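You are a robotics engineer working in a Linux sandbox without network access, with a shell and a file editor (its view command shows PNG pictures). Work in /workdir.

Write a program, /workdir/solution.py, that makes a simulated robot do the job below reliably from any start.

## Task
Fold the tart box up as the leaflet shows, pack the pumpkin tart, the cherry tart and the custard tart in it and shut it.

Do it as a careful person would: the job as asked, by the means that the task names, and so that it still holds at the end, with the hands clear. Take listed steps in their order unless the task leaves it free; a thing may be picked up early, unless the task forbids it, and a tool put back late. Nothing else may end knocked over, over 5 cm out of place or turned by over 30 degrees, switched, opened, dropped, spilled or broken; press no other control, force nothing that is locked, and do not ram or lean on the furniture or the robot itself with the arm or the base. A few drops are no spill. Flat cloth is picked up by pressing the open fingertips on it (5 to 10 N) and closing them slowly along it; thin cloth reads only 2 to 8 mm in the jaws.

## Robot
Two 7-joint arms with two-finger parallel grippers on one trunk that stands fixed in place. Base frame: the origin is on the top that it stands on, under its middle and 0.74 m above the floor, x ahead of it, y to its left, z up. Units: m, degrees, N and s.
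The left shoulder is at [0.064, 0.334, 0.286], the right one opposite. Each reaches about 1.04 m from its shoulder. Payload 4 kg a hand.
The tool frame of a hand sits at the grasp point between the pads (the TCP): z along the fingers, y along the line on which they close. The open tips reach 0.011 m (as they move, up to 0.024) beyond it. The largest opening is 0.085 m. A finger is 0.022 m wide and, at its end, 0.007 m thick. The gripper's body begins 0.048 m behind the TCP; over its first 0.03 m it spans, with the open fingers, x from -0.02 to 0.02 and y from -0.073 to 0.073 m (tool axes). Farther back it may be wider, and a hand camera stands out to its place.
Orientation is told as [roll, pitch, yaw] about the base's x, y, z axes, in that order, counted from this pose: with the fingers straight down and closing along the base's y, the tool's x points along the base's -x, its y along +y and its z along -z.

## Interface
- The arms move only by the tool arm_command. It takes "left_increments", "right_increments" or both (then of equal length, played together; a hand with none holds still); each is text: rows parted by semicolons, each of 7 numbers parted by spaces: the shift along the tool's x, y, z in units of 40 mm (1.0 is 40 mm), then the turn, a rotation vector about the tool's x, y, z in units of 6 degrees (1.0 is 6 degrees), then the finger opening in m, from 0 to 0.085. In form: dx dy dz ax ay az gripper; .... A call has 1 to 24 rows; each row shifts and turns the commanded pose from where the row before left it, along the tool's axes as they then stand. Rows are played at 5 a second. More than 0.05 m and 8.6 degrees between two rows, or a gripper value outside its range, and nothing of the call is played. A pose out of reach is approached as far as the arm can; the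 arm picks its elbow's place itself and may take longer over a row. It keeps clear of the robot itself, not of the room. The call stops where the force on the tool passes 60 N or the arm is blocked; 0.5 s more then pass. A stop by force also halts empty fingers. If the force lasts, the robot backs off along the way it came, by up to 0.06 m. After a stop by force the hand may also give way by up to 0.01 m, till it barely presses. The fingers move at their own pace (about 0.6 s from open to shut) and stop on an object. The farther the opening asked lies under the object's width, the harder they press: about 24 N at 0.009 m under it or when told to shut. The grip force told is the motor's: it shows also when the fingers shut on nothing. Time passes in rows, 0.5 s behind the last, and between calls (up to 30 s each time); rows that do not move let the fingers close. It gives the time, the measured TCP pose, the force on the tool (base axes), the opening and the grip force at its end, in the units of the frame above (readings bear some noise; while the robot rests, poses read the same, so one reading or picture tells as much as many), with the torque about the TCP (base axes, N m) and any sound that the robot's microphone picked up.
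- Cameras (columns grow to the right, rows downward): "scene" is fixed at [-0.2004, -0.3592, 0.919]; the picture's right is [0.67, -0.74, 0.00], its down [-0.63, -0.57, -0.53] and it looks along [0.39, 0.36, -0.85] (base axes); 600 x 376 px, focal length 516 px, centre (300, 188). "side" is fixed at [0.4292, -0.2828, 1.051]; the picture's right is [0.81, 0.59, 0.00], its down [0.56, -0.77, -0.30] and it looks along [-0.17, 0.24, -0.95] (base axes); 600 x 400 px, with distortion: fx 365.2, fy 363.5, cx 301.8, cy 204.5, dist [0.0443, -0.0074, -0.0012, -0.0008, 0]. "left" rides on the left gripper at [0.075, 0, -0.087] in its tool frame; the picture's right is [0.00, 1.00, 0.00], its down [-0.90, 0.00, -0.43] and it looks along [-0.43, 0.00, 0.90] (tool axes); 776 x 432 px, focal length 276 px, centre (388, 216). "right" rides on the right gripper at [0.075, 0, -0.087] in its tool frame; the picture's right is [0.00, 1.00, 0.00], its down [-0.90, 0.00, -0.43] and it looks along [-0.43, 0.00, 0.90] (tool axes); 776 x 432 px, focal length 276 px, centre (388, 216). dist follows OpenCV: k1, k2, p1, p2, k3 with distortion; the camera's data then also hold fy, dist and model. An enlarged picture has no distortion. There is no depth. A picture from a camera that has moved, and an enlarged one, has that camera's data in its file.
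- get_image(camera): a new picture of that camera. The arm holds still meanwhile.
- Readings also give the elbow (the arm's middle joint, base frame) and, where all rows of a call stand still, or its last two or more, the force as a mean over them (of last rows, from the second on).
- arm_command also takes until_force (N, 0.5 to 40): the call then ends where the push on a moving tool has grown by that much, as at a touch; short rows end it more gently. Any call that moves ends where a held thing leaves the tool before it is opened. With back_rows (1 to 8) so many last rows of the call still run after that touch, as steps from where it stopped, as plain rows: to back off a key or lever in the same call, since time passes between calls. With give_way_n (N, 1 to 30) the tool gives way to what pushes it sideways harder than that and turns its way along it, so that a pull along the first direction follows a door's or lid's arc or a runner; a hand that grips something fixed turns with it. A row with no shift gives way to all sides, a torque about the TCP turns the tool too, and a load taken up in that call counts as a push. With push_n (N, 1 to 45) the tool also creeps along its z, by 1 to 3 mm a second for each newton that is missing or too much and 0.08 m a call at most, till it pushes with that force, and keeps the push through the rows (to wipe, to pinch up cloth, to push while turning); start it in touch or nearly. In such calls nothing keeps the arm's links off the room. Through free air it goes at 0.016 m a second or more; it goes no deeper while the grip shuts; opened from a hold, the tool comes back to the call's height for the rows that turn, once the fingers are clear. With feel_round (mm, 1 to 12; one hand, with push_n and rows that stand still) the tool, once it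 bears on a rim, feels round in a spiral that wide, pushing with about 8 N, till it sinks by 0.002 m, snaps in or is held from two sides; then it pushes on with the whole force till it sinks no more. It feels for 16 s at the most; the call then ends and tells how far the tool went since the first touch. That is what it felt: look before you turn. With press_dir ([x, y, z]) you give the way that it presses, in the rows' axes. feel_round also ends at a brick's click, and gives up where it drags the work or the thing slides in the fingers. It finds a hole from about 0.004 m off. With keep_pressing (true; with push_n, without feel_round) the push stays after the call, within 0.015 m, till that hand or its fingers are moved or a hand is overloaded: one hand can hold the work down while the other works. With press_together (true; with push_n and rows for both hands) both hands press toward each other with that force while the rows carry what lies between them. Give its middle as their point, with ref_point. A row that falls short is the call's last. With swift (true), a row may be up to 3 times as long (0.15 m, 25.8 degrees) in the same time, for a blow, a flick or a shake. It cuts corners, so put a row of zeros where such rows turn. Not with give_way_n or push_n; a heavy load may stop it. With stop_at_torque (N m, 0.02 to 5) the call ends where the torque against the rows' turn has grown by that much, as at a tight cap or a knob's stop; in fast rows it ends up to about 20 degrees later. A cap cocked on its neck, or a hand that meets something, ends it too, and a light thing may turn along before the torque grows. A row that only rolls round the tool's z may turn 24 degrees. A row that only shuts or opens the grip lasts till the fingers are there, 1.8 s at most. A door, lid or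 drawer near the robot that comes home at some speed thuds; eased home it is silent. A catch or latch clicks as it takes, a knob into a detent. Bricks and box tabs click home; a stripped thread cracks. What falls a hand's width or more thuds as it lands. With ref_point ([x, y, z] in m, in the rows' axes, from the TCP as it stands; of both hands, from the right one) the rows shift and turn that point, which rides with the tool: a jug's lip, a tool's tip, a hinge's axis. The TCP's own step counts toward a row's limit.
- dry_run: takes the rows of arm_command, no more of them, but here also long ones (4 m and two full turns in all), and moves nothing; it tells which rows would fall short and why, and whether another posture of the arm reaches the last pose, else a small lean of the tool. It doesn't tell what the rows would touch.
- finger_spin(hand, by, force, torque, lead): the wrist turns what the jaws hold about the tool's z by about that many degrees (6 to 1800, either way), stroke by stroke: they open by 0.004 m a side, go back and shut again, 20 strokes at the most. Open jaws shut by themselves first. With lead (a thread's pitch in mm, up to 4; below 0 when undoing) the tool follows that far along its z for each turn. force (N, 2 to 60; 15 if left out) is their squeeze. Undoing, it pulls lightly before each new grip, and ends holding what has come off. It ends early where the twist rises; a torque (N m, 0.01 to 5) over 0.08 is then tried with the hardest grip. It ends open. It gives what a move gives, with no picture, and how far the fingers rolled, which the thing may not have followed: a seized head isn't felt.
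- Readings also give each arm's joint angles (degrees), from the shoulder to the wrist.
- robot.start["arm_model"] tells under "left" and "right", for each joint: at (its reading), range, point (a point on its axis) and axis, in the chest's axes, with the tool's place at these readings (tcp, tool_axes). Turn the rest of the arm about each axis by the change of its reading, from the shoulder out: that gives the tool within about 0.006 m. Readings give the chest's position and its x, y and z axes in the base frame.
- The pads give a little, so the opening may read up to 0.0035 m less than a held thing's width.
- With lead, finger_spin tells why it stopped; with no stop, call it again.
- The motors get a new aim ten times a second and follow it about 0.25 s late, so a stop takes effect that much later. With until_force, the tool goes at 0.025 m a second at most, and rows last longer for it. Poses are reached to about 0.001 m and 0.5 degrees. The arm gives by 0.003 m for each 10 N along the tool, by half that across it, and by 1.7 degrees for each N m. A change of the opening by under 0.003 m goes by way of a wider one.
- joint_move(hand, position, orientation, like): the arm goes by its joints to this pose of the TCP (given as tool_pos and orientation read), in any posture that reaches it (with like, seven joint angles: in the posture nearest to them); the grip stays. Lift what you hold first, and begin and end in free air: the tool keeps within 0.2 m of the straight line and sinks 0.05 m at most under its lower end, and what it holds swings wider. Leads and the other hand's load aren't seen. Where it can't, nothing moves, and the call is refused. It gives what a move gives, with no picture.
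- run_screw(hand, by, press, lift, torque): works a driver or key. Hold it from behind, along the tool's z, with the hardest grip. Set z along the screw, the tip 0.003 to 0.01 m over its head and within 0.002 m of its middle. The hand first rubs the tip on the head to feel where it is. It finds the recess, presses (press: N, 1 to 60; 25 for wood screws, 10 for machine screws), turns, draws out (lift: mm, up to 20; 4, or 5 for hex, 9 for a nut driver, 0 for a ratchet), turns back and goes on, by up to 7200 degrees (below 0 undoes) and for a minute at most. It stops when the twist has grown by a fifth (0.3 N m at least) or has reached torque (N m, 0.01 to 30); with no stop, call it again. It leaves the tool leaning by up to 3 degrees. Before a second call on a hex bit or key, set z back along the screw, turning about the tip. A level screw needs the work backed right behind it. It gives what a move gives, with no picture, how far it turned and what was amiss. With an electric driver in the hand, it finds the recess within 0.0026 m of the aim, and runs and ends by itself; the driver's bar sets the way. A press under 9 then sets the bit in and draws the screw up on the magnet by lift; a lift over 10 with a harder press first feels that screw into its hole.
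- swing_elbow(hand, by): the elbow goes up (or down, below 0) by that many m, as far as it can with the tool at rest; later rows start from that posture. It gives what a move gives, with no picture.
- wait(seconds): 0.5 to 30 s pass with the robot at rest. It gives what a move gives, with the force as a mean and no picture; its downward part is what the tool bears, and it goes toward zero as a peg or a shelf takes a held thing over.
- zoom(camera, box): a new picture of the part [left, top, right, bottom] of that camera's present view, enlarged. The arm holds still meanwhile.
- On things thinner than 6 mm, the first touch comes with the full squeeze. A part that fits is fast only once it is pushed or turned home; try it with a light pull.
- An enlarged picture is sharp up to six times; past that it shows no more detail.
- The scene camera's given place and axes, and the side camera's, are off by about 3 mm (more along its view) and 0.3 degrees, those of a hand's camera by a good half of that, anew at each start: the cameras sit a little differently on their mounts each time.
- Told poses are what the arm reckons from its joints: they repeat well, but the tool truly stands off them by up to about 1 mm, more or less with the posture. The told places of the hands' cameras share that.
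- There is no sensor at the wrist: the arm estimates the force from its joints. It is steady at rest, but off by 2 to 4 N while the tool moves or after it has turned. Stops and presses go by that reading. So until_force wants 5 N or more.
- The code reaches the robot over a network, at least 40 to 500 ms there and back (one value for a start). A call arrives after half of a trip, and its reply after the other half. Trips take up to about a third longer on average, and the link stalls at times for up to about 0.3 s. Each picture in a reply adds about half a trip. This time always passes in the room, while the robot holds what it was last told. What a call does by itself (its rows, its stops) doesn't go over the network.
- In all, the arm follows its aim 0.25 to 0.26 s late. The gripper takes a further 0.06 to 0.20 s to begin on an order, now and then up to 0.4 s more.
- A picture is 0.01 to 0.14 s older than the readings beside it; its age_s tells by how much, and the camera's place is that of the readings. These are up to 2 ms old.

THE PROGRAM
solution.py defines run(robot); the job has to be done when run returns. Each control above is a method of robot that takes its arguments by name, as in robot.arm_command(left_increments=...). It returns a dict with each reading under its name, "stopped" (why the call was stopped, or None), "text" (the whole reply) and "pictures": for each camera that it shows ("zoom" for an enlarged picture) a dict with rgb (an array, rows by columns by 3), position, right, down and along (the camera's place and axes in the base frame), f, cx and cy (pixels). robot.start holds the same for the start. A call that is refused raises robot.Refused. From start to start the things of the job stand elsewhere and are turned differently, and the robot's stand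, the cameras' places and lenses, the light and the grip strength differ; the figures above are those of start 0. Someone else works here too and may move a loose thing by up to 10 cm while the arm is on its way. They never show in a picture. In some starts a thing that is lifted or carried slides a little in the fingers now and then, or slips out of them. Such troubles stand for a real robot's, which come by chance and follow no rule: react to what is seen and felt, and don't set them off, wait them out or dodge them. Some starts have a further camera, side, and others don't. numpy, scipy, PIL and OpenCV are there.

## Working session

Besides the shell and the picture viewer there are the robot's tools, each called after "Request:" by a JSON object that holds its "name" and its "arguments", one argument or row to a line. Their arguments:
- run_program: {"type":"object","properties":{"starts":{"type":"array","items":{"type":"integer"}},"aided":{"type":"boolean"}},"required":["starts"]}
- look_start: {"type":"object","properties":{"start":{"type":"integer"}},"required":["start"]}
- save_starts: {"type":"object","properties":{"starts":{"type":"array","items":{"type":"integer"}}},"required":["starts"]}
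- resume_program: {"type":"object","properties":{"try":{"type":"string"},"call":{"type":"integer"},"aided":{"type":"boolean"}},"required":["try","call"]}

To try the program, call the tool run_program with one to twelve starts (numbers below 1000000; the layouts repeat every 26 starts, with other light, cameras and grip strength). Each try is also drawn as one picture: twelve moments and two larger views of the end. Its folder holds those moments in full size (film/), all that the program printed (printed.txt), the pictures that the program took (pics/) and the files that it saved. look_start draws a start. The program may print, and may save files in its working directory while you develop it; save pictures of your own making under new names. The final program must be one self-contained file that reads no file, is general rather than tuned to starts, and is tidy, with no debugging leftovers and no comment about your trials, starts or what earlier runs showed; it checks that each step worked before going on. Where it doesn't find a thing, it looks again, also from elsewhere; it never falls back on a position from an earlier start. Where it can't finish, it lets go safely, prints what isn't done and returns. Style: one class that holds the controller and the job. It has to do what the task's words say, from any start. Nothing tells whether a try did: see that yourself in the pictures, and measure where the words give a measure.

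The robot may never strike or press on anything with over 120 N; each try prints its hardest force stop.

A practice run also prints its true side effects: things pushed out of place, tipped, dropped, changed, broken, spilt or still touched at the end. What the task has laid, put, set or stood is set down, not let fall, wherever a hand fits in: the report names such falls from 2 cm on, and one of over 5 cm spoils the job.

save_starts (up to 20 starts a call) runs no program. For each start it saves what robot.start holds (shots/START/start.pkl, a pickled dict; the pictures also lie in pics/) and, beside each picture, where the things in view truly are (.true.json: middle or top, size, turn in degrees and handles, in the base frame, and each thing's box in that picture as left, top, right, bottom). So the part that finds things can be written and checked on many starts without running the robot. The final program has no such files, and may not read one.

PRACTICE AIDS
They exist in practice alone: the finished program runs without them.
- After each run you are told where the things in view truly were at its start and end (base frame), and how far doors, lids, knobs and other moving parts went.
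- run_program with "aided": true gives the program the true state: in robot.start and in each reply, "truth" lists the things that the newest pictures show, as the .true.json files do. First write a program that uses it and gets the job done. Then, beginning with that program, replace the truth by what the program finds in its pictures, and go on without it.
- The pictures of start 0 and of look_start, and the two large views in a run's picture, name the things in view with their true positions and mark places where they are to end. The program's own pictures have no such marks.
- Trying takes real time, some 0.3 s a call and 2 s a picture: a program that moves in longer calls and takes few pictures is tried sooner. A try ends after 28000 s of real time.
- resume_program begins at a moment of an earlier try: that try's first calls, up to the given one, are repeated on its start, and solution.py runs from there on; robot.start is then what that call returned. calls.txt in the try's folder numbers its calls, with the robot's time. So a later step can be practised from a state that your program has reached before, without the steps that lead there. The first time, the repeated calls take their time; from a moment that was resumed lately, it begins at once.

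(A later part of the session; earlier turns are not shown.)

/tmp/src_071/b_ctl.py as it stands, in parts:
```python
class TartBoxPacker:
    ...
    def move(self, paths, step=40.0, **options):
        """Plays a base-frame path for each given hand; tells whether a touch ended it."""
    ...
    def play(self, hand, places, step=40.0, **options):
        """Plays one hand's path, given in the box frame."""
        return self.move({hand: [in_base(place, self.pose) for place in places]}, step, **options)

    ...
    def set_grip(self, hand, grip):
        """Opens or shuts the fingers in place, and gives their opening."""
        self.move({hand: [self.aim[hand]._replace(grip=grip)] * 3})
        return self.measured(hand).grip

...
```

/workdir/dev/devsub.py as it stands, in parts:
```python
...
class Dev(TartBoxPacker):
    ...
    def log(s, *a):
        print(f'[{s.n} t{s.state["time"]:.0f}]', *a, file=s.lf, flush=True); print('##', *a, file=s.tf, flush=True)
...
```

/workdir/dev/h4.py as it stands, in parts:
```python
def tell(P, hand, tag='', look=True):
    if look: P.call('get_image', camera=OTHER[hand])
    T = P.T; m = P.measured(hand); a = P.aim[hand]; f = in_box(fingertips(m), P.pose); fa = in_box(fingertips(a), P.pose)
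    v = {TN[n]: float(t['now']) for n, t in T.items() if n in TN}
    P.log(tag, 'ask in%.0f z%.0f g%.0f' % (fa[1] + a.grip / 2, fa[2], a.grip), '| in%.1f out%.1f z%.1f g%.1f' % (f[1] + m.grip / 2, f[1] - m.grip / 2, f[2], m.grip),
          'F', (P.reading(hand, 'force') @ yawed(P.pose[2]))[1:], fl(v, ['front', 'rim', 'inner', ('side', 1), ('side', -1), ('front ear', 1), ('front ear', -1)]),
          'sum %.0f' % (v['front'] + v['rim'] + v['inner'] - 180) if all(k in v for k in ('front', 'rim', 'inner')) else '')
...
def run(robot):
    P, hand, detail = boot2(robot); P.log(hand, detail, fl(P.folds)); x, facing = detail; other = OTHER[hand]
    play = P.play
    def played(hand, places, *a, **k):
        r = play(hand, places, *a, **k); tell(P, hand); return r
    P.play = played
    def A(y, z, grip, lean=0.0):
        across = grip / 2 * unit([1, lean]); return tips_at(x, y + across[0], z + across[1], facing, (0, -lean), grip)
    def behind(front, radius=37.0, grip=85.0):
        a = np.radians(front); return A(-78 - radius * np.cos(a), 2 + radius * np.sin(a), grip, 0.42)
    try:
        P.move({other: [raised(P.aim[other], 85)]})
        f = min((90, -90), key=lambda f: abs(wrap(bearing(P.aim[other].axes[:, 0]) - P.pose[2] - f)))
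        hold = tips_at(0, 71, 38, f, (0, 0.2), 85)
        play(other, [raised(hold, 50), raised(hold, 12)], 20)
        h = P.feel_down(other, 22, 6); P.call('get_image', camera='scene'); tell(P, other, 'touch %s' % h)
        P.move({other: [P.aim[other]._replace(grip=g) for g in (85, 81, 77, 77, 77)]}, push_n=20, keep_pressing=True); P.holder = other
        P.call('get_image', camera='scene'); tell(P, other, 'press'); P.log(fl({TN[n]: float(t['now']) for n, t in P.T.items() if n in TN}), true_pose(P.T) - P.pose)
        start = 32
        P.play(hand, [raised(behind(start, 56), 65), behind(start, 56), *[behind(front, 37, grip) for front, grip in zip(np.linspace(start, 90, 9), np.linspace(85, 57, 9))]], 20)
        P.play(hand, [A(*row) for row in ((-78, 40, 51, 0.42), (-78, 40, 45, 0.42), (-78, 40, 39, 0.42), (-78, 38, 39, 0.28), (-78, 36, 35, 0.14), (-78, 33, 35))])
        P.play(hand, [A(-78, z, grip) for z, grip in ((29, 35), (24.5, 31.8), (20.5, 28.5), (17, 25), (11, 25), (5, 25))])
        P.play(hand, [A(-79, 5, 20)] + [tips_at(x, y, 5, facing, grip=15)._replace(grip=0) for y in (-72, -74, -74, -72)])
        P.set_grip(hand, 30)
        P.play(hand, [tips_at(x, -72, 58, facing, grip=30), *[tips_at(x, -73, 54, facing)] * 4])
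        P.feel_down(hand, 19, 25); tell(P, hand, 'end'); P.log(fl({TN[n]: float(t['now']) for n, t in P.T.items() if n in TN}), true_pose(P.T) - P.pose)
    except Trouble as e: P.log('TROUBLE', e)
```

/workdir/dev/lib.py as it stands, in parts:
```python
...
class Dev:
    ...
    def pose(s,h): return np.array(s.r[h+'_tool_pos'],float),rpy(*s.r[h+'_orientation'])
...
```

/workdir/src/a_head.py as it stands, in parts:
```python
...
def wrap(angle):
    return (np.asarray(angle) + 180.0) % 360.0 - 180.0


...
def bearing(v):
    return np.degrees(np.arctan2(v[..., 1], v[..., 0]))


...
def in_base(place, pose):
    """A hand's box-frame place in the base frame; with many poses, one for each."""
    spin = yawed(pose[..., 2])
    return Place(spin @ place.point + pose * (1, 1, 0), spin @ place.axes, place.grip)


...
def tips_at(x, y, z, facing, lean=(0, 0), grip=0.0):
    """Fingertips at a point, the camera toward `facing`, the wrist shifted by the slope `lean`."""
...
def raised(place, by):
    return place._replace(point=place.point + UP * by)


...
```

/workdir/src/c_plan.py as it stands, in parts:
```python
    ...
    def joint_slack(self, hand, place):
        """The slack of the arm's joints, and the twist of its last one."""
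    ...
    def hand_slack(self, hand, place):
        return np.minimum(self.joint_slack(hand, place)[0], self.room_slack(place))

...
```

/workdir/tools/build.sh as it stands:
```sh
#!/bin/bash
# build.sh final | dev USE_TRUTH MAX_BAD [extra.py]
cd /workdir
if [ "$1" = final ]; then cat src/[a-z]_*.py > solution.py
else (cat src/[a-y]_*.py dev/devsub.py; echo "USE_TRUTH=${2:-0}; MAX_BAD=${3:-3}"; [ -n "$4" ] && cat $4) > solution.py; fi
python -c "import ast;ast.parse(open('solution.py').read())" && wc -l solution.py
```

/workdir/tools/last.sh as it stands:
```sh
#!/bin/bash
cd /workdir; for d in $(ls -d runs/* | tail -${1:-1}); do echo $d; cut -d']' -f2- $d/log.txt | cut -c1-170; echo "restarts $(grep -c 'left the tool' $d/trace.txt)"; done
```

```bash
cd /workdir; python - <<'E'
s=open('dev/h4.py').read()
s=s.replace("""        f = min((90, -90), key=lambda f: abs(wrap(bearing(P.aim[other].axes[:, 0]) - P.pose[2] - f)))
        hold = tips_at(0, 71, 38, f, (0, 0.2), 85)
""","""        opts = [tips_at(0, 71, 38, f, (0, l), 85) for f in (90, -90) for l in (0.2, 0.0, -0.2)]
        P.log([round(float(P.joint_slack(other, in_base(raised(o, 40), P.pose))[0])) for o in opts], [round(float(P.hand_slack(other, in_base(raised(o, 40), P.pose)))) for o in opts])
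        hold = max(opts, key=lambda o: min(float(P.joint_slack(other, in_base(raised(o, 40), P.pose))[0]), 20))
""")
open('dev/h4.py','w').write(s)
E
sed -n 1,75p src/c_plan.py; sed -n 160,289p src/c_plan.py; tools/build.sh dev 0 3 dev/h4.py
```

```text
    # ================================================================ room to move
    # Each slack is in mm, or scaled to count alike.

    def arm_line(self, hand, place):
        """The shoulder, the elbow and the wrist, with the elbow up."""
        shoulder, wrist = self.shoulder[hand], place.point - WRIST * place.axes[..., 2]
        length = np.linalg.norm(wrist - shoulder, axis=-1, keepdims=True)
        along = np.minimum((UPPER_ARM ** 2 + length ** 2 - FOREARM ** 2) / (2 * length), UPPER_ARM)
        out = (wrist - shoulder) / length
        return shoulder, shoulder + out * along + unit(UP - out * out[..., 2:]) * np.sqrt(
            UPPER_ARM ** 2 - along ** 2), wrist

    def joint_slack(self, hand, place):
        """The slack of the arm's joints, and the twist of its last one."""
        shoulder, elbow, wrist = self.arm_line(hand, place)
        down, forearm, side = place.axes[..., 2], unit(wrist - elbow), unit(np.cross(UP, wrist - shoulder))
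        length = np.linalg.norm(wrist - shoulder, axis=-1)
        bend = np.degrees(np.arctan2(dot(np.cross(forearm, down), side), dot(forearm, down)))
        swerve = np.degrees(np.abs(np.arcsin(dot(down, side))))
        twist = np.degrees(np.arctan2(dot(forearm, place.axes[..., 1]), dot(forearm, place.axes[..., 0])))
        # The arm has to pass in front of the mast once it reaches in as far as that.
        inward = -np.sign(shoulder[1])
        mast = np.maximum(inward * dot(MAST_AT_ELBOW - shoulder, side) - 60, -inward * wrist[..., 1] - 90)
        lean = self.lean_room[hand] + dot(elbow - shoulder, np.cross(side, UP))
        return np.min([length - 254, 718 - length, 3 * (bend - 4), 2 * (110 - bend), 3 * (2.5 * bend - swerve),
                       1.5 * (168 - np.abs(twist)), mast, lean], 0), twist

    def room_slack(self, place):
        middles, radii = hand_balls(place)
        return (on_map(self.room, middles, 2) - radii).min(-1) - 2

    def hand_slack(self, hand, place):
        return np.minimum(self.joint_slack(hand, place)[0], self.room_slack(place))

    def link_gaps(self, hand, place, other):
        """The gaps between the two arms' links; the last is that between the hands, taken as rods."""
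        links = []
        for side, where in ((hand, place), (OTHER[hand], other)):
            joints = [*self.arm_line(side, where), where.point - 100 * where.axes[..., 2]]
            links.append(list(zip(joints, joints[1:], LINK_GIRTHS)))
        return np.array(np.broadcast_arrays(*(segment_gap(*a, *b) - max(girth_a, girth_b)
                                              for (*a, girth_a), (*b, girth_b) in itertools.product(*links))))

    def arms_apart(self, hand, place, other):
        return self.link_gaps(hand, place, other)[:-1].min(0)

    def robot_apart(self, hand, place, other):
        return np.minimum(self.arms_apart(hand, place, other), hands_apart(place, other))

    def chart_rests(self):
        """Finds where each hand can wait, high up near its shoulder, and maps the room that this leaves the other."""
        for hand, side in zip(HANDS, (1, -1)):
            # No camera sees behind the shoulder, so the elbow may lean back only as far as there is room beside it.
            beside = self.shoulder[hand] + np.array([(50, side * out, 0) for out in range(300)])
            self.lean_room[hand] = max(np.cumprod(on_map(self.free, beside)).sum() - 100, 35)
            places = [tips_at(*(self.shoulder[hand] + radius * heading(side * angle))[:2], height, side * (angle + 115))
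                      for height in (240, 320) for radius, angle in (
                          (320, -45), (290, -45), (290, -20), (290, 10), (250, -40), (250, 5), (220, -45), (220, 35),
                          (185, -20), (185, 10), (185, 70))]
            slacks = [self.hand_slack(hand, place) for place in places]
            self.rests[hand] = [place for place, slack in zip(places, slacks) if slack > min(5, max(slacks) - 1)]
            work = Place(MAP_POINTS[::4, ::4] + 90 * UP, FINGERS_DOWN, 0)
            gaps = np.array([self.link_gaps(OTHER[hand], work, rest).min(0) for rest in self.rests[hand]])
            self.elbow_room[OTHER[hand]] = np.minimum.accumulate(gaps[..., ::side], 2)[..., ::side].max(0)

    def alone_slack(self, hand, place):
        """The slack that a working hand has from the other one at rest."""
        return on_map(self.elbow_room[hand], place.point - 0.7 * WRIST * place.axes[..., 2], 4)

    def off_card(self, place, card):
        """The slack between a hand and the standing parts of the box."""
        middles, radii = hand_balls(place)
        return (card.query(in_box(middles, self.pose))[0] - radii).min(-1) - 8

    def card_slack(self, folds, poses):

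    def keys_slack(self, hand, keys, poses, most, least=LEAST_SLACK, alone=False):
        """For each box pose, the slack of a hand at its key places, which it must reach without unwinding.

        The slack is at most `most`, and is not worked out further once it is down to `least`.
        """
        slack, twist = np.minimum(np.full(len(poses), AMPLE_SLACK), most), np.full(len(poses), np.nan)
        for key in keys:
            live = np.flatnonzero(slack > least)
            place = in_base(key, poses[live])
            joints, turned = self.joint_slack(hand, place)
            slack[live] = np.minimum(slack[live], np.where(np.abs(turned - twist[live]) > 180, -np.inf, joints))
            twist[live] = turned
            if fingertips(key)[2] < 8:
                slack[live] = np.minimum(slack[live], on_map(self.table, place.point))
            if alone:
                slack[live] = np.minimum(slack[live], self.alone_slack(hand, place))
        for key in keys:
            live = np.flatnonzero(slack > least)
            slack[live] = np.minimum(slack[live], self.room_slack(in_base(key, poses[live])))
        return slack

    def best_ways(self, step, folds, poses):
        """For each box pose, the best slack for a step and what gives it: the numbers of hand, way and help."""
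        best, choice = np.full(len(poses), LEAST_SLACK), np.zeros((len(poses), 3), int)
        card = np.minimum(self.card_slack(folds, poses), self.card_slack({**folds, **step.folds}, poses))
        if step.tart and not self.boxed(step.tart):
            tart = dot(yawed(-poses[:, 2]), (self.tarts[step.tart] - poses * (1, 1, 0))[:, None])
            card = np.minimum(card, spatial.KDTree(card_points(folds, 30)[:, :2]).query(tart[:, :2])[0] - 75)
        walls = card_above(folds, 12)
        for w, way in enumerate(step.ways):
            caps = [self.help_slack(way.keys, keys, walls if step.force else None) for keys in way.helps]
            for h, hand in enumerate(HANDS):
                most = min(way.hands[hand], AMPLE_SLACK - 13 * (self.tried.count((step.name, h, w)) // 2 * 2))
                own = self.keys_slack(hand, way.keys, poses, np.minimum(card, most), best, not way.helps)
                for k, keys in enumerate(way.helps or [None]):
                    live = np.flatnonzero(np.minimum(own, caps[k] if keys else np.inf) > best)
                    slack = own[live]
                    if keys and live.size:
                        slack = self.keys_slack(OTHER[hand], keys, poses[live], np.minimum(slack, caps[k]), best[live])
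                        live, slack = live[slack > best[live]], slack[slack > best[live]]
                        pairs = [*itertools.zip_longest(way.keys, keys, fillvalue=keys[-1]), (way.keys[0], keys[-1])]
                        for pair in pairs if live.size else ():
                            places = [in_base(key, poses[live]) for key in pair]
                            slack = np.minimum(slack, self.arms_apart(hand, *places))
                    choice[live[slack > best[live]]] = h, w, k
                    best[live] = np.maximum(best[live], slack)
        return best, choice

    @staticmethod
    def help_slack(work, keys, walls):
        """The slack of the helping hand from the working one; if it holds the card down, from the walls too."""
        slack = 2 * min(hands_apart(stacked(work), key).min() for key in keys) + 6
        if walls is None:
            return slack
        middles, radii = hand_balls(stacked(keys))
        lean = np.linalg.norm(keys[-1].axes[:2, 2])
        return min(slack, 3 * (walls.query(middles)[0] - radii).min() + 12, AMPLE_SLACK - 25 * lean)

    @staticmethod
    def holds_to_move(folds):
        """Box-frame places by which the box can be moved: pressed on while it is flat, else pinched by a wall."""
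        if folds['lid'] > 55:
            return []
        pinches = [tips_at(84 * s, -25, 12, facing, grip=30)
                   for s in (1, -1) if folds['side', s] > 60 for facing in (90, -90)]
        if is_locked(folds):
            pinches += [tips_at(45 * s, -73, 12, facing, grip=30) for s in (1, -1) for facing in (0, 180)]
        return pinches or [tips_at(x, y, CARD, facing) for facing in (45, 135, 225, 315)
                           for x, y in ((0, 0), (55, 0), (-55, 0), (0, -50), (0, 50), (0, 160), (0, 230))]

    def plan_moves(self, steps):
        """Chooses for each step a pose for the box, so that it has room and is moved little.

        Gives the plan's cost and, for each step, the pose before it and the moves that lead on from there: the hand,
        its hold and the box's poses on the way.
        """
        xs, ys = (np.arange(low + (at - low) % 18, high, 18) for at, low, high in zip(self.pose, (0, -420), (540, 420)))
        yaws = self.pose[2] + np.arange(36) * 10.0
        poses = np.stack(np.meshgrid(xs, ys, yaws, indexing='ij'), -1)
        stages = list(itertools.accumulate([self.folds] + [step.folds for step in steps], lambda a, b: {**a, **b}))
        tightest = min(0, self.card_slack(self.folds, self.pose) - 1)
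        usable = np.max([self.card_slack(folds, poses.reshape(-1, 3)) for folds in (stages[0], stages[-1])], 0)
        usable = usable.reshape(poses.shape[:3]) > tightest
        poses, count = poses[usable], usable.sum()
        number = np.pad(np.where(usable, np.cumsum(usable).reshape(usable.shape) - 1, -1), ((1,), (1,), (0,)),
                        constant_values=-1)
        pairs = []
        for offset in list(itertools.product((-1, 0, 1), repeat=3))[:13]:
            twin = np.roll(number, offset, (0, 1, 2))
            pairs.append(np.column_stack([number.ravel(), twin.ravel()])[((number >= 0) & (twin >= 0)).ravel()])
        one, two = np.vstack(pairs).astype(np.int32).T
        stride = np.linalg.norm(wrap(poses[one] - poses[two]) * (1, 1, 1.5), axis=1) / 400
        value, plans, known = np.zeros(count), [], {}
        for step, folds in reversed(list(zip(steps, stages))):
            slack = self.best_ways(step, folds, poses)[0]
            value += np.where(slack > LEAST_SLACK, 8 * np.exp(-slack / 7), 1000 if step is not steps[0] else 1e6)
            # Layer 0 of the graph is the box at rest, each other layer the box in one hold; the last node is the goal.
            holds = list(itertools.product(HANDS, self.holds_to_move(folds)))
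            card, nodes = self.card_slack(folds, poses), np.arange(count, dtype=np.int32)
            goal = (len(holds) + 1) * count
            edges = [(np.full_like(nodes, goal), nodes, value + 1)]
            for layer, (hand, hold) in enumerate(holds, 1):
                key = hand, hold.point.tobytes(), hold.axes.tobytes()
                if key not in known:
                    # A fingertip that drags the flat blank cannot turn it.
                    most = np.where((poses[:, 2] == yaws[0]) | (hold.grip > 0), AMPLE_SLACK, LEAST_SLACK)
                    known[key] = self.keys_slack(hand, [hold], poses, most, alone=True)
                fits = (known[key] > 3) & (card > (tightest if step is steps[0] else 0))
                toll = 1 + 6 * np.exp(-np.minimum(known[key], card).clip(-20) / 7)
                go = fits[one] & fits[two]
                edges += [(nodes[fits], nodes[fits] + layer * count, 0.7 + 0.3 * toll[fits]),
                          (one[go] + layer * count, two[go] + layer * count,
                           stride[go] * (toll[one[go]] + toll[two[go]]) / 2)]
            a, b, cost = map(np.concatenate, zip(*edges))
            value, onward = csgraph.dijkstra(sparse.csr_matrix((cost, (a, b)), (goal + 1,) * 2), directed=False,
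                                             indices=goal, return_predecessors=True)
            value = value[:count] - 1
            plans.insert(0, (holds, onward, goal))
        node, plan = np.argmin(np.linalg.norm(poses - self.pose, axis=1)), {}
        total = value[node]
        for step, (holds, onward, goal) in zip(steps, plans):
            route = [node]
            while onward[route[-1]] != goal:
                route.append(onward[route[-1]])
            plan[step.name] = poses[node], [(*holds[layer - 1], poses[np.array(list(part)) % count])
                                            for layer, part in itertools.groupby(route, lambda n: n // count) if layer]
            node = route[-1]
        return total, plan

1951 solution.py
```

Request:
{"name": "resume_program", "arguments": {
  "try": "071_start164",
  "call": 242,
  "aided": true
}}

```text
start 164: the program crashed; ended at 411 s after 4 calls; force stops 0; side effects: none; picture: runs/081_start164/film.png
truly, at the start (base frame, m): tart box middle [0.186, -0.139, 0.002], turned 154.0 degrees; pumpkin tart middle [0.188, 0.093, 0.019], turned -3.0 degrees; tart box inside top [0.185, -0.14, 0.003], turned 154.0 degrees; cherry tart middle [0.193, 0.179, 0.019], turned -3.0 degrees; custard tart middle [0.197, 0.265, 0.019], turned -3.0 degrees; tart box left front ear middle [0.323, -0.095, 0.002], turned to -0.0 degrees (shut 90.0, open 0.0); tart box inner wall middle [0.248, -0.009, 0.002], turned to 0.0 degrees (shut 90.0, open 0.0); tart box wall top middle [0.238, -0.03, 0.002], turned to -0.0 degrees (shut 90.0, open 0.0); tart box front wall middle [0.228, -0.051, 0.002], turned to -0.0 degrees (shut 90.0, open 0.0); tart box leaflet middle [0.552, -0.243, 0.133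], turned -80.0 degrees; tart board middle [0.193, 0.179, 0.005], turned -3.0 degrees; tart box left side middle [0.28, -0.184, 0.002], turned to 0.0 degrees (shut 90.0, open 0.0); tart box right front ear middle [0.134, -0.004, 0.002], turned to -0.0 degrees (shut 90.0, open 0.0); tart box left back ear middle [0.238, -0.271, 0.002], turned to 0.0 degrees (shut 90.0, open 0.0); tart box right side middle [0.091, -0.093, 0.002], turned to 0.0 degrees (shut 90.0, open 0.0); tart box back wall middle [0.143, -0.227, 0.002], turned to -0.0 degrees (shut 90.0, open 0.0)
truly, at the end (base frame, m): tart box middle [0.273, -0.156, 0.002], turned 174.0 degrees; pumpkin tart middle [0.188, 0.093, 0.019], turned -3.0 degrees; tart box inside top [0.273, -0.158, 0.003], turned 174.0 degrees; cherry tart middle [0.193, 0.179, 0.019], turned -3.0 degrees; custard tart middle [0.197, 0.265, 0.019], turned -3.0 degrees; tart box right back ear middle [0.202, -0.222, 0.025], turned to 91.9 degrees (shut 90.0, open 0.0); tart box wall top middle [0.283, -0.052, 0.035], turned to 44.5 degrees (shut 90.0, open 0.0); tart box inner wall middle [0.281, -0.07, 0.048], turned to 59.1 degrees (shut 90.0, open 0.0); tart box back wall middle [0.263, -0.253, 0.002], turned to 0.0 degrees (shut 90.0, open 0.0); tart box right side middle [0.186, -0.147, 0.022], turned to 81.4 degrees (shut 90.0, open 0.0); tart box left back ear middle [0.329, -0.234, 0.025], turned to 93.2 degrees (shut 90.0, open 0.0); tart box front wall middle [0.282, -0.066, 0.017], turned to 47.2 degrees (shut 90.0, open 0.0); tart box left front ear middle [0.341, -0.088, 0.025], turned to 87.6 degrees (shut 90.0, open 0.0); tart box left side middle [0.359, -0.165, 0.022], turned to 81.9 degrees (shut 90.0, open 0.0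); tart box right front ear middle [0.219, -0.075, 0.026], turned to 86.8 degrees (shut 90.0, open 0.0); tart box lid middle [0.254, -0.344, 0.002], turned to -0.0 degrees (shut 90.0, open 0.0)
truly, parts that move: tart box left front ear turns from 90 (shut) to 0 (open) degrees: -0 at the start, -0 to 87.6 on the way, 87.6 at the end; tart box inner wall turns from 90 (shut) to 0 (open) degrees: 0 at the start, 0 to 59.2 on the way, 59.1 at the end; tart box wall top turns from 90 (shut) to 0 (open) degrees: -0 at the start, -0 to 44.5 on the way, 44.5 at the end; tart box front wall turns from 90 (shut) to 0 (open) degrees: -0 at the start, -0 to 47.2 on the way, 47.2 at the end; tart box left side turns from 90 (shut) to 0 (open) degrees: 0 at the start, 0 to 81.9 on the way, 81.9 at the end; tart box right front ear turns from 90 (shut) to 0 (open) degrees: -0 at the start, -0 to 86.8 on the way, 86.8 at the end; tart box left back ear turns from 90 (shut) to 0 (open) degrees: 0 at the start, 0 to 93.2 on the way, 93.2 at the end; tart box right side turns from 90 (shut) to 0 (open) degrees: 0 at the start, 0 to 81.4 on the way, 81.4 at the end
Traceback (most recent call last):
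  File "solution.py", line 1937, in run
    P.log([round(float(P.joint_slack(other, in_base(raised(o, 40), P.pose))[0])) for o in opts], [round(float(P.hand_slack(other, in_base(raised(o, 40), P.pose)))) for o in opts])
                                                                                                              ~~~~~~~~~~~~^^^^^^^^^^^^^^^^^^^^^^^^^^^^^^^^^^^^^^^
  File "solution.py", line 551, in hand_slack
    return np.minimum(self.joint_slack(hand, place)[0], self.room_slack(place))
                                                        ~~~~~~~~~~~~~~~^^^^^^^
  File "solution.py", line 548, in room_slack
    return (on_map(self.room, middles, 2) - radii).min(-1) - 2
            ~~~~~~^^^^^^^^^^^^^^^^^^^^^^^
  File "solution.py", line 337, in on_map
    cells = ((points - (*MAP_CORNER, 0)) / (coarseness * MAP_CELL) + 0.5).astype(int)[..., :values.ndim]
                                                                                            ^^^^^^^^^^^
AttributeError: 'NoneType' object has no attribute 'ndim'
```

```bash
cd /workdir; tools/last.sh 1; tail -c 600 $(ls -d runs/* | tail -1)/trace.txt
```

```text
runs/081_start164
 left (np.float64(-10.0), 180) s+=81 s-=82 fe+=87 fe-=88 be+=92 be-=93 front=47 rim=44 inner=59
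restarts 0
## left (np.float64(-10.0), 180) s+=81 s-=82 fe+=87 fe-=88 be+=92 be-=93 front=47 rim=44 inner=59
4 t411 <module><_run_code r [28.4 45.  73.3] F[ 0.6 -0.1 -2.3] g0.0 el44 q24 
```

```bash
cd /workdir; python - <<'E'
s=open('dev/h4.py').read()
s=s.replace(", [round(float(P.hand_slack(other, in_base(raised(o, 40), P.pose)))) for o in opts])",")")
open('dev/h4.py','w').write(s)
E
tools/build.sh dev 0 3 dev/h4.py; grep -n "hand_slack\|lift_hands" dev/h4.py
```

```text
1951 solution.py
```

Request:
{"name": "resume_program", "arguments": {
  "try": "071_start164",
  "call": 242,
  "aided": true
}}

```text
start 164: the program ran to its end; ended at 425 s after 14 calls; force stops 0; side effects: tart box is still touched; tart box front is still touched; tart box right back ear is still touched; tart box left back ear is still touched; picture: runs/082_start164/film.png
truly, at the start (base frame, m): tart box middle [0.186, -0.139, 0.002], turned 154.0 degrees; pumpkin tart middle [0.188, 0.093, 0.019], turned -3.0 degrees; tart box inside top [0.185, -0.14, 0.003], turned 154.0 degrees; cherry tart middle [0.193, 0.179, 0.019], turned -3.0 degrees; custard tart middle [0.197, 0.265, 0.019], turned -3.0 degrees; tart box left front ear middle [0.323, -0.095, 0.002], turned to -0.0 degrees (shut 90.0, open 0.0); tart box inner wall middle [0.248, -0.009, 0.002], turned to 0.0 degrees (shut 90.0, open 0.0); tart box wall top middle [0.238, -0.03, 0.002], turned to -0.0 degrees (shut 90.0, open 0.0); tart box front wall middle [0.228, -0.051, 0.002], turned to -0.0 degrees (shut 90.0, open 0.0); tart box leaflet middle [0.552, -0.243, 0.133], turned -80.0 degrees; tart board middle [0.193, 0.179, 0.005], turned -3.0 degrees; tart box left side middle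 [0.28, -0.184, 0.002], turned to 0.0 degrees (shut 90.0, open 0.0); tart box right front ear middle [0.134, -0.004, 0.002], turned to -0.0 degrees (shut 90.0, open 0.0); tart box left back ear middle [0.238, -0.271, 0.002], turned to 0.0 degrees (shut 90.0, open 0.0); tart box right side middle [0.091, -0.093, 0.002], turned to 0.0 degrees (shut 90.0, open 0.0); tart box back wall middle [0.143, -0.227, 0.002], turned to -0.0 degrees (shut 90.0, open 0.0)
truly, at the end (base frame, m): tart box middle [0.271, -0.151, 0.001], turned 174.0 degrees; pumpkin tart middle [0.188, 0.093, 0.019], turned -3.0 degrees; tart box inside top [0.27, -0.152, 0.003], turned 174.0 degrees; cherry tart middle [0.193, 0.179, 0.019], turned -3.0 degrees; custard tart middle [0.197, 0.265, 0.019], turned -3.0 degrees; tart box back wall middle [0.26, -0.247, 0.002], turned to 0.3 degrees (shut 90.0, open 0.0); tart box inner wall middle [0.276, -0.099, 0.043], turned to 71.2 degrees (shut 90.0, open 0.0); tart box wall top middle [0.278, -0.078, 0.046], turned to 31.3 degrees (shut 90.0, open 0.0); tart box front wall middle [0.279, -0.075, 0.022], turned to 91.7 degrees (shut 90.0, open 0.0); tart box left front ear middle [0.34, -0.088, 0.026], turned to 97.8 degrees (shut 90.0, open 0.0); tart box left back ear middle [0.327, -0.238, 0.025], turned to 71.6 degrees (shut 90.0, open 0.0); tart box right back ear middle [0.197, -0.223, 0.025], turned to 73.6 degrees (shut 90.0, open 0.0); tart box right front ear middle [0.216, -0.075, 0.026], turned to 98.4 degrees (shut 90.0, open 0.0); tart box left side middle [0.358, -0.16, 0.022], turned to 79.9 degrees (shut 90.0, open 0.0); tart box lid middle [0.251, -0.339, 0.002], turned to -0.3 degrees (shut 90.0, open 0.0); tart box right side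 middle [0.183, -0.141, 0.022], turned to 80.1 degrees (shut 90.0, open 0.0)
truly, parts that move: tart box left front ear turns from 90 (shut) to 0 (open) degrees: -0 at the start, -0 to 97.8 on the way, 97.8 at the end; tart box inner wall turns from 90 (shut) to 0 (open) degrees: 0 at the start, 0 to 71.2 on the way, 71.2 at the end; tart box wall top turns from 90 (shut) to 0 (open) degrees: -0 at the start, -0 to 44.5 on the way, 31.3 at the end; tart box front wall turns from 90 (shut) to 0 (open) degrees: -0 at the start, -0 to 91.7 on the way, 91.7 at the end; tart box left side turns from 90 (shut) to 0 (open) degrees: 0 at the start, 0 to 90.5 on the way, 79.9 at the end; tart box right front ear turns from 90 (shut) to 0 (open) degrees: -0 at the start, -0 to 98.4 on the way, 98.4 at the end; tart box left back ear turns from 90 (shut) to 0 (open) degrees: 0 at the start, 0 to 93.4 on the way, 71.6 at the end; tart box right side turns from 90 (shut) to 0 (open) degrees: 0 at the start, 0 to 90.6 on the way, 80.1 at the end
```

```bash
cd /workdir; tools/last.sh 1; tail -c 600 $(ls -d runs/* | tail -1)/trace.txt
```

```text
runs/082_start164
 left (np.float64(-10.0), 180) s+=81 s-=82 fe+=87 fe-=88 be+=92 be-=93 front=47 rim=44 inner=59
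 [-24, 3, 31, -24, 3, 36]
 touch 29.133270805156833 ask in109 z29 g85 | in109.5 out24.5 z29.1 g85.0 F [-0.6  2.9] front=47 rim=44 inner=59 s+=91 s-=90 fe+=87 fe-=88 sum -29
 press ask in110 z8 g77 | in110.4 out33.6 z8.0 g76.8 F [-0.4  3.2] front=47 rim=44 inner=59 s+=77 s-=77 fe+=87 fe-=88 sum -29
 s+=77 s-=77 fe+=87 fe-=88 be+=75 be-=73 front=47 rim=44 inner=59 [-3.4  6.4  0.5]
  ask in-24 z50 g57 | in-25.3 out-83.7 z50.1 g58.4 F [-4.2 -1. ] front=92 rim=39 inner=58 s+=80 s-=80 fe+=97 fe-=97 sum 8
 TROUBLE a place was out of reach
restarts 0
=47 rim=44 inner=59 s+=77 s-=77 fe+=87 fe-=88 sum -29
## s+=77 s-=77 fe+=87 fe-=88 be+=75 be-=73 front=47 rim=44 inner=59 [-3.4  6.4  0.5]
12 t424 played<<module> l [ -8.4 -54.5  50.1] F[ 0.7 -4.2 -1. ] g58.4 el98 q-28 
##  ask in-24 z50 g57 | in-25.3 out-83.7 z50.1 g58.4 F [-4.2 -1. ] front=92 rim=39 inner=58 s+=80 s-=80 fe+=97 fe-=97 sum 8
14 t425 played<<module> l [-10.1 -65.4  38.5] F[ 3.6 -9.5  6.3] g36.4 el62 q-18 left hand out of reach, approached as far as the arm can: row 6 (row 6: the arm would meet the other arm; short by 0.004 m and 5.0 degrees)
## TROUBLE a place was out of reach
```

```bash
cd /workdir; python - <<'E'
s=open('dev/h4.py').read()
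s=s.replace("for l in (0.2, 0.0, -0.2)]","for l in (0.0,)]")
s=s.replace("P.move({other: [P.aim[other]._replace(grip=g) for g in (85, 81, 77, 77, 77)]}, push_n=20, keep_pressing=True); P.holder = other","P.move({other: [raised(P.aim[other], -1.5)]})")
s=s.replace("[raised(hold, 50), raised(hold, 12)]","[raised(hold, 35), raised(hold, 12)]")
open('dev/h4.py','w').write(s)
E
tools/build.sh dev 0 3 dev/h4.py
```

```text
1951 solution.py
```

Request:
{"name": "resume_program", "arguments": {
  "try": "071_start164",
  "call": 242,
  "aided": true
}}

```text
start 164: the program ran to its end; ended at 439 s after 28 calls; force stops 0; side effects: tart box front is still touched; tart box inner is still touched; tart box right back ear is still touched; tart box left back ear is still touched; picture: runs/083_start164/film.png
truly, at the start (base frame, m): tart box middle [0.186, -0.139, 0.002], turned 154.0 degrees; pumpkin tart middle [0.188, 0.093, 0.019], turned -3.0 degrees; tart box inside top [0.185, -0.14, 0.003], turned 154.0 degrees; cherry tart middle [0.193, 0.179, 0.019], turned -3.0 degrees; custard tart middle [0.197, 0.265, 0.019], turned -3.0 degrees; tart box left front ear middle [0.323, -0.095, 0.002], turned to -0.0 degrees (shut 90.0, open 0.0); tart box inner wall middle [0.248, -0.009, 0.002], turned to 0.0 degrees (shut 90.0, open 0.0); tart box wall top middle [0.238, -0.03, 0.002], turned to -0.0 degrees (shut 90.0, open 0.0); tart box front wall middle [0.228, -0.051, 0.002], turned to -0.0 degrees (shut 90.0, open 0.0); tart box leaflet middle [0.552, -0.243, 0.133], turned -80.0 degrees; tart board middle [0.193, 0.179, 0.005], turned -3.0 degrees; tart box left side middle [0.28, -0.184, 0.002], turned to 0.0 degrees (shut 90.0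, open 0.0); tart box right front ear middle [0.134, -0.004, 0.002], turned to -0.0 degrees (shut 90.0, open 0.0); tart box left back ear middle [0.238, -0.271, 0.002], turned to 0.0 degrees (shut 90.0, open 0.0); tart box right side middle [0.091, -0.093, 0.002], turned to 0.0 degrees (shut 90.0, open 0.0); tart box back wall middle [0.143, -0.227, 0.002], turned to -0.0 degrees (shut 90.0, open 0.0)
truly, at the end (base frame, m): tart box middle [0.273, -0.155, 0.003], turned 174.0 degrees; pumpkin tart middle [0.188, 0.093, 0.019], turned -3.0 degrees; tart box inside top [0.273, -0.157, 0.005], turned 174.0 degrees; cherry tart middle [0.193, 0.179, 0.019], turned -3.0 degrees; custard tart middle [0.197, 0.265, 0.019], turned -3.0 degrees; tart box wall top middle [0.28, -0.083, 0.048], turned to 54.4 degrees (shut 90.0, open 0.0); tart box inner wall middle [0.28, -0.086, 0.03], turned to 122.7 degrees (shut 90.0, open 0.0); tart box front wall middle [0.28, -0.08, 0.026], turned to 90.7 degrees (shut 90.0, open 0.0); tart box back wall middle [0.263, -0.252, 0.002], turned to 1.4 degrees (shut 90.0, open 0.0); tart box left front ear middle [0.337, -0.088, 0.024], turned to 90.0 degrees (shut 90.0, open 0.0); tart box right back ear middle [0.206, -0.223, 0.021], turned to 88.0 degrees (shut 90.0, open 0.0); tart box left back ear middle [0.325, -0.234, 0.021], turned to 90.2 degrees (shut 90.0, open 0.0); tart box right front ear middle [0.223, -0.077, 0.025], turned to 90.0 degrees (shut 90.0, open 0.0); tart box right side middle [0.19, -0.147, 0.024], turned to 92.1 degrees (shut 90.0, open 0.0); tart box left side middle [0.356, -0.164, 0.024], turned to 92.2 degrees (shut 90.0, open 0.0); tart box lid middle [0.254, -0.343, 0.002], turned to -0.0 degrees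 (shut 90.0, open 0.0)
truly, parts that move: tart box left front ear turns from 90 (shut) to 0 (open) degrees: -0 at the start, -0 to 90.1 on the way, 90 at the end; tart box inner wall turns from 90 (shut) to 0 (open) degrees: 0 at the start, 0 to 126.6 on the way, 122.7 at the end; tart box wall top turns from 90 (shut) to 0 (open) degrees: -0 at the start, -0 to 72.8 on the way, 54.4 at the end; tart box front wall turns from 90 (shut) to 0 (open) degrees: -0 at the start, -0 to 90.7 on the way, 90.7 at the end; tart box left side turns from 90 (shut) to 0 (open) degrees: 0 at the start, 0 to 92.2 on the way, 92.2 at the end; tart box right front ear turns from 90 (shut) to 0 (open) degrees: -0 at the start, -0 to 90.1 on the way, 90 at the end; tart box left back ear turns from 90 (shut) to 0 (open) degrees: 0 at the start, 0 to 101.2 on the way, 90.2 at the end; tart box right side turns from 90 (shut) to 0 (open) degrees: 0 at the start, 0 to 92.2 on the way, 92.1 at the end
```

```bash
cd /workdir; tools/last.sh 1; tail -c 300 $(ls -d runs/* | tail -1)/trace.txt
```

```text
runs/083_start164
 left (np.float64(-10.0), 180) s+=81 s-=82 fe+=87 fe-=88 be+=92 be-=93 front=47 rim=44 inner=59
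 [3, 3]
 touch 31.509380491541094 ask in109 z32 g85 | in109.2 out24.2 z31.5 g85.0 F [-0.6  2.7] front=47 rim=44 inner=59 s+=90 s-=89 fe+=87 fe-=88 sum -29
 press ask in109 z30 g85 | in109.0 out24.0 z30.3 g85.0 F [0. 4.] front=47 rim=44 inner=59 s+=91 s-=91 fe+=87 fe-=88 sum -29
 s+=91 s-=91 fe+=87 fe-=88 be+=92 be-=93 front=47 rim=44 inner=59 [-0.4  0.  -0.1]
  ask in-23 z50 g57 | in-23.4 out-80.6 z50.3 g57.2 F [-0.8  0.1] front=78 rim=44 inner=59 s+=92 s-=92 fe+=89 fe-=89 sum 1
  ask in-43 z33 g35 | in-42.5 out-78.1 z34.3 g35.6 F [-1.8  2.7] front=78 rim=54 inner=69 s+=92 s-=92 fe+=89 fe-=89 sum 22
  ask in-53 z5 g25 | in-52.6 out-77.4 z6.2 g24.8 F [1.7 2.6] front=88 rim=73 inner=94 s+=92 s-=92 fe+=90 fe-=90 sum 74
  ask in-72 z5 g0 | in-69.1 out-78.3 z4.8 g9.2 F [-0.3  1.9] front=90 rim=69 inner=111 s+=92 s-=92 fe+=90 fe-=90 sum 90
  ask in-73 z54 g0 | in-68.8 out-78.4 z53.7 g9.6 F [-2.9 -1.7] front=91 rim=45 inner=127 s+=92 s-=92 fe+=90 fe-=90 sum 82
 end ask in-73 z35 g0 | in-68.6 out-77.8 z35.4 g9.2 F [1.1 0.5] front=91 rim=54 inner=123 s+=92 s-=92 fe+=90 fe-=90 sum 88
 s+=92 s-=92 fe+=90 fe-=90 be+=88 be-=90 front=91 rim=54 inner=123 [-0.8  1.   0. ]
restarts 0
 sum 82
27 t438 feel_down<<module> l [-10.4 -73.2  35.4] F[-0.1  1.1  0.5] g9.2 el19 q8 
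## end ask in-73 z35 g0 | in-68.6 out-77.8 z35.4 g9.2 F [1.1 0.5] front=91 rim=54 inner=123 s+=92 s-=92 fe+=90 fe-=90 sum 88
## s+=92 s-=92 fe+=90 fe-=90 be+=88 be-=90 front=91 rim=54 inner=123 [-0.8  1.   0. ]
```

```bash
cd /workdir; python - <<'E'
s=open('dev/h4.py').read()
s=s.replace("""        P.set_grip(hand, 30)
""","""        P.play(hand, [tips_at(x, -73, z, facing, grip=g) for z, g in ((5, 14), (5, 14), (12, 14), (20, 14))])
        P.play(hand, [tips_at(x, -73, z, facing, grip=g) for z, g in ((20, 5), (20, 5), (20, 5))])
        for z in (14, 8, 2):
            P.play(hand, [tips_at(x, -73, z, facing, grip=5)], 4)
        P.set_grip(hand, 30); tell(P, hand, 'open')
""")
open('dev/h4.py','w').write(s)
E
tools/build.sh dev 0 3 dev/h4.py; grep -h -i "click" runs/07[5-9]*/trace.txt | cut -c1-200 | head -5
```

```text
1955 solution.py
```

Request:
{"name": "resume_program", "arguments": {
  "try": "071_start164",
  "call": 242,
  "aided": true
}}

```text
start 164: the program ran to its end; ended at 447 s after 39 calls; force stops 0; side effects: tart box roll is still touched; tart box right back ear is still touched; tart box left back ear is still touched; picture: runs/084_start164/film.png
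truly, at the start (base frame, m): tart box middle [0.186, -0.139, 0.002], turned 154.0 degrees; pumpkin tart middle [0.188, 0.093, 0.019], turned -3.0 degrees; tart box inside top [0.185, -0.14, 0.003], turned 154.0 degrees; cherry tart middle [0.193, 0.179, 0.019], turned -3.0 degrees; custard tart middle [0.197, 0.265, 0.019], turned -3.0 degrees; tart box left front ear middle [0.323, -0.095, 0.002], turned to -0.0 degrees (shut 90.0, open 0.0); tart box inner wall middle [0.248, -0.009, 0.002], turned to 0.0 degrees (shut 90.0, open 0.0); tart box wall top middle [0.238, -0.03, 0.002], turned to -0.0 degrees (shut 90.0, open 0.0); tart box front wall middle [0.228, -0.051, 0.002], turned to -0.0 degrees (shut 90.0, open 0.0); tart box leaflet middle [0.552, -0.243, 0.133], turned -80.0 degrees; tart board middle [0.193, 0.179, 0.005], turned -3.0 degrees; tart box left side middle [0.28, -0.184, 0.002], turned to 0.0 degrees (shut 90.0, open 0.0); tart box right front ear middle [0.134, -0.004, 0.002], turned to -0.0 degrees (shut 90.0, open 0.0); tart box left back ear middle [0.238, -0.271, 0.002], turned to 0.0 degrees (shut 90.0, open 0.0); tart box right side middle [0.091, -0.093, 0.002], turned to 0.0 degrees (shut 90.0, open 0.0); tart box back wall middle [0.143, -0.227, 0.002], turned to -0.0 degrees (shut 90.0, open 0.0)
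truly, at the end (base frame, m): tart box middle [0.272, -0.157, 0.002], turned 174.0 degrees; pumpkin tart middle [0.188, 0.093, 0.019], turned -3.0 degrees; tart box inside top [0.272, -0.158, 0.003], turned 174.0 degrees; cherry tart middle [0.193, 0.179, 0.019], turned -3.0 degrees; custard tart middle [0.197, 0.265, 0.019], turned -3.0 degrees; tart box wall top middle [0.28, -0.083, 0.044], turned to 71.2 degrees (shut 90.0, open 0.0); tart box inner wall middle [0.279, -0.087, 0.024], turned to 107.2 degrees (shut 90.0, open 0.0); tart box front wall middle [0.28, -0.08, 0.022], turned to 89.7 degrees (shut 90.0, open 0.0); tart box back wall middle [0.263, -0.253, 0.002], turned to 0.0 degrees (shut 90.0, open 0.0); tart box right back ear middle [0.206, -0.223, 0.021], turned to 90.5 degrees (shut 90.0, open 0.0); tart box left back ear middle [0.325, -0.234, 0.021], turned to 92.2 degrees (shut 90.0, open 0.0); tart box left front ear middle [0.337, -0.089, 0.021], turned to 89.6 degrees (shut 90.0, open 0.0); tart box right front ear middle [0.222, -0.078, 0.021], turned to 89.6 degrees (shut 90.0, open 0.0); tart box right side middle [0.19, -0.148, 0.022], turned to 92.2 degrees (shut 90.0, open 0.0); tart box left side middle [0.355, -0.165, 0.022], turned to 92.1 degrees (shut 90.0, open 0.0); tart box lid middle [0.254, -0.345, 0.002], turned to -0.0 degrees (shut 90.0, open 0.0)
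truly, parts that move: tart box left front ear turns from 90 (shut) to 0 (open) degrees: -0 at the start, -0 to 89.6 on the way, 89.6 at the end; tart box inner wall turns from 90 (shut) to 0 (open) degrees: 0 at the start, 0 to 110 on the way, 107.2 at the end; tart box wall top turns from 90 (shut) to 0 (open) degrees: -0 at the start, -0 to 72 on the way, 71.2 at the end; tart box front wall turns from 90 (shut) to 0 (open) degrees: -0 at the start, -0 to 90 on the way, 89.7 at the end; tart box left side turns from 90 (shut) to 0 (open) degrees: 0 at the start, 0 to 92.2 on the way, 92.1 at the end; tart box right front ear turns from 90 (shut) to 0 (open) degrees: -0 at the start, -0 to 89.6 on the way, 89.6 at the end; tart box left back ear turns from 90 (shut) to 0 (open) degrees: 0 at the start, 0 to 103.6 on the way, 92.2 at the end; tart box right side turns from 90 (shut) to 0 (open) degrees: 0 at the start, 0 to 92.2 on the way, 92.2 at the end
```

```bash
cd /workdir; tools/last.sh 1; grep -i click $(ls -d runs/* | tail -1)/trace.txt | cut -c1-200
```

```text
runs/084_start164
 left (np.float64(-10.0), 180) s+=81 s-=82 fe+=87 fe-=88 be+=92 be-=93 front=47 rim=44 inner=59
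 [3, 3]
 touch 31.309464161566545 ask in109 z31 g85 | in109.2 out24.2 z31.3 g85.0 F [-0.5  2.8] front=47 rim=44 inner=59 s+=90 s-=89 fe+=87 fe-=88 sum -29
 press ask in109 z30 g85 | in109.2 out24.2 z30.0 g85.0 F [-0.4  4.2] front=47 rim=44 inner=59 s+=91 s-=91 fe+=87 fe-=88 sum -29
 s+=91 s-=91 fe+=87 fe-=88 be+=93 be-=94 front=47 rim=44 inner=59 [0. 0. 0.]
  ask in-23 z50 g57 | in-23.4 out-80.6 z50.0 g57.2 F [-1.1  0.4] front=76 rim=44 inner=59 s+=92 s-=92 fe+=89 fe-=89 sum -1
  ask in-43 z33 g35 | in-42.6 out-78.2 z34.7 g35.6 F [-0.7  2.2] front=76 rim=55 inner=70 s+=92 s-=92 fe+=89 fe-=89 sum 21
  ask in-53 z5 g25 | in-52.0 out-77.6 z5.4 g25.6 F [1.  3.1] front=88 rim=72 inner=94 s+=92 s-=92 fe+=90 fe-=90 sum 74
  ask in-72 z5 g0 | in-68.5 out-77.7 z4.9 g9.2 F [-1.3  0.6] front=90 rim=70 inner=110 s+=92 s-=92 fe+=90 fe-=90 sum 90
  ask in-66 z20 g14 | in-65.9 out-80.7 z19.7 g14.8 F [-0.1 -0.1] front=89 rim=70 inner=102 s+=92 s-=92 fe+=90 fe-=90 sum 80
  ask in-70 z20 g5 | in-68.5 out-79.7 z19.7 g11.2 F [-0.7 -0.9] front=90 rim=71 inner=107 s+=92 s-=92 fe+=90 fe-=90 sum 87
  ask in-70 z14 g5 | in-67.4 out-78.2 z14.3 g10.8 F [-0.6  0.4] front=90 rim=71 inner=107 s+=92 s-=92 fe+=90 fe-=90 sum 88
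  ask in-70 z8 g5 | in-68.9 out-78.1 z8.0 g9.2 F [-2.7 -0.3] front=90 rim=71 inner=109 s+=92 s-=92 fe+=90 fe-=90 sum 90
  ask in-70 z2 g5 | in-68.3 out-77.5 z5.7 g9.2 F [-2.5  6.7] front=90 rim=71 inner=109 s+=92 s-=92 fe+=90 fe-=90 sum 90
 open ask in-58 z3 g30 | in-57.7 out-88.1 z6.6 g30.4 F [2.  1.5] front=90 rim=70 inner=108 s+=92 s-=92 fe+=90 fe-=90 sum 88
  ask in-73 z54 g0 | in-73.2 out-73.2 z54.9 g0.0 F [-0.5  0. ] front=90 rim=70 inner=108 s+=92 s-=92 fe+=90 fe-=90 sum 88
 end ask in-73 z35 g0 | in-72.5 out-72.5 z43.9 g0.0 F [-3.7 16.3] front=90 rim=71 inner=107 s+=92 s-=92 fe+=90 fe-=90 sum 88
 s+=92 s-=92 fe+=90 fe-=90 be+=90 be-=92 front=90 rim=71 inner=107 [-1.  -0.6 -0.1]
restarts 0
```

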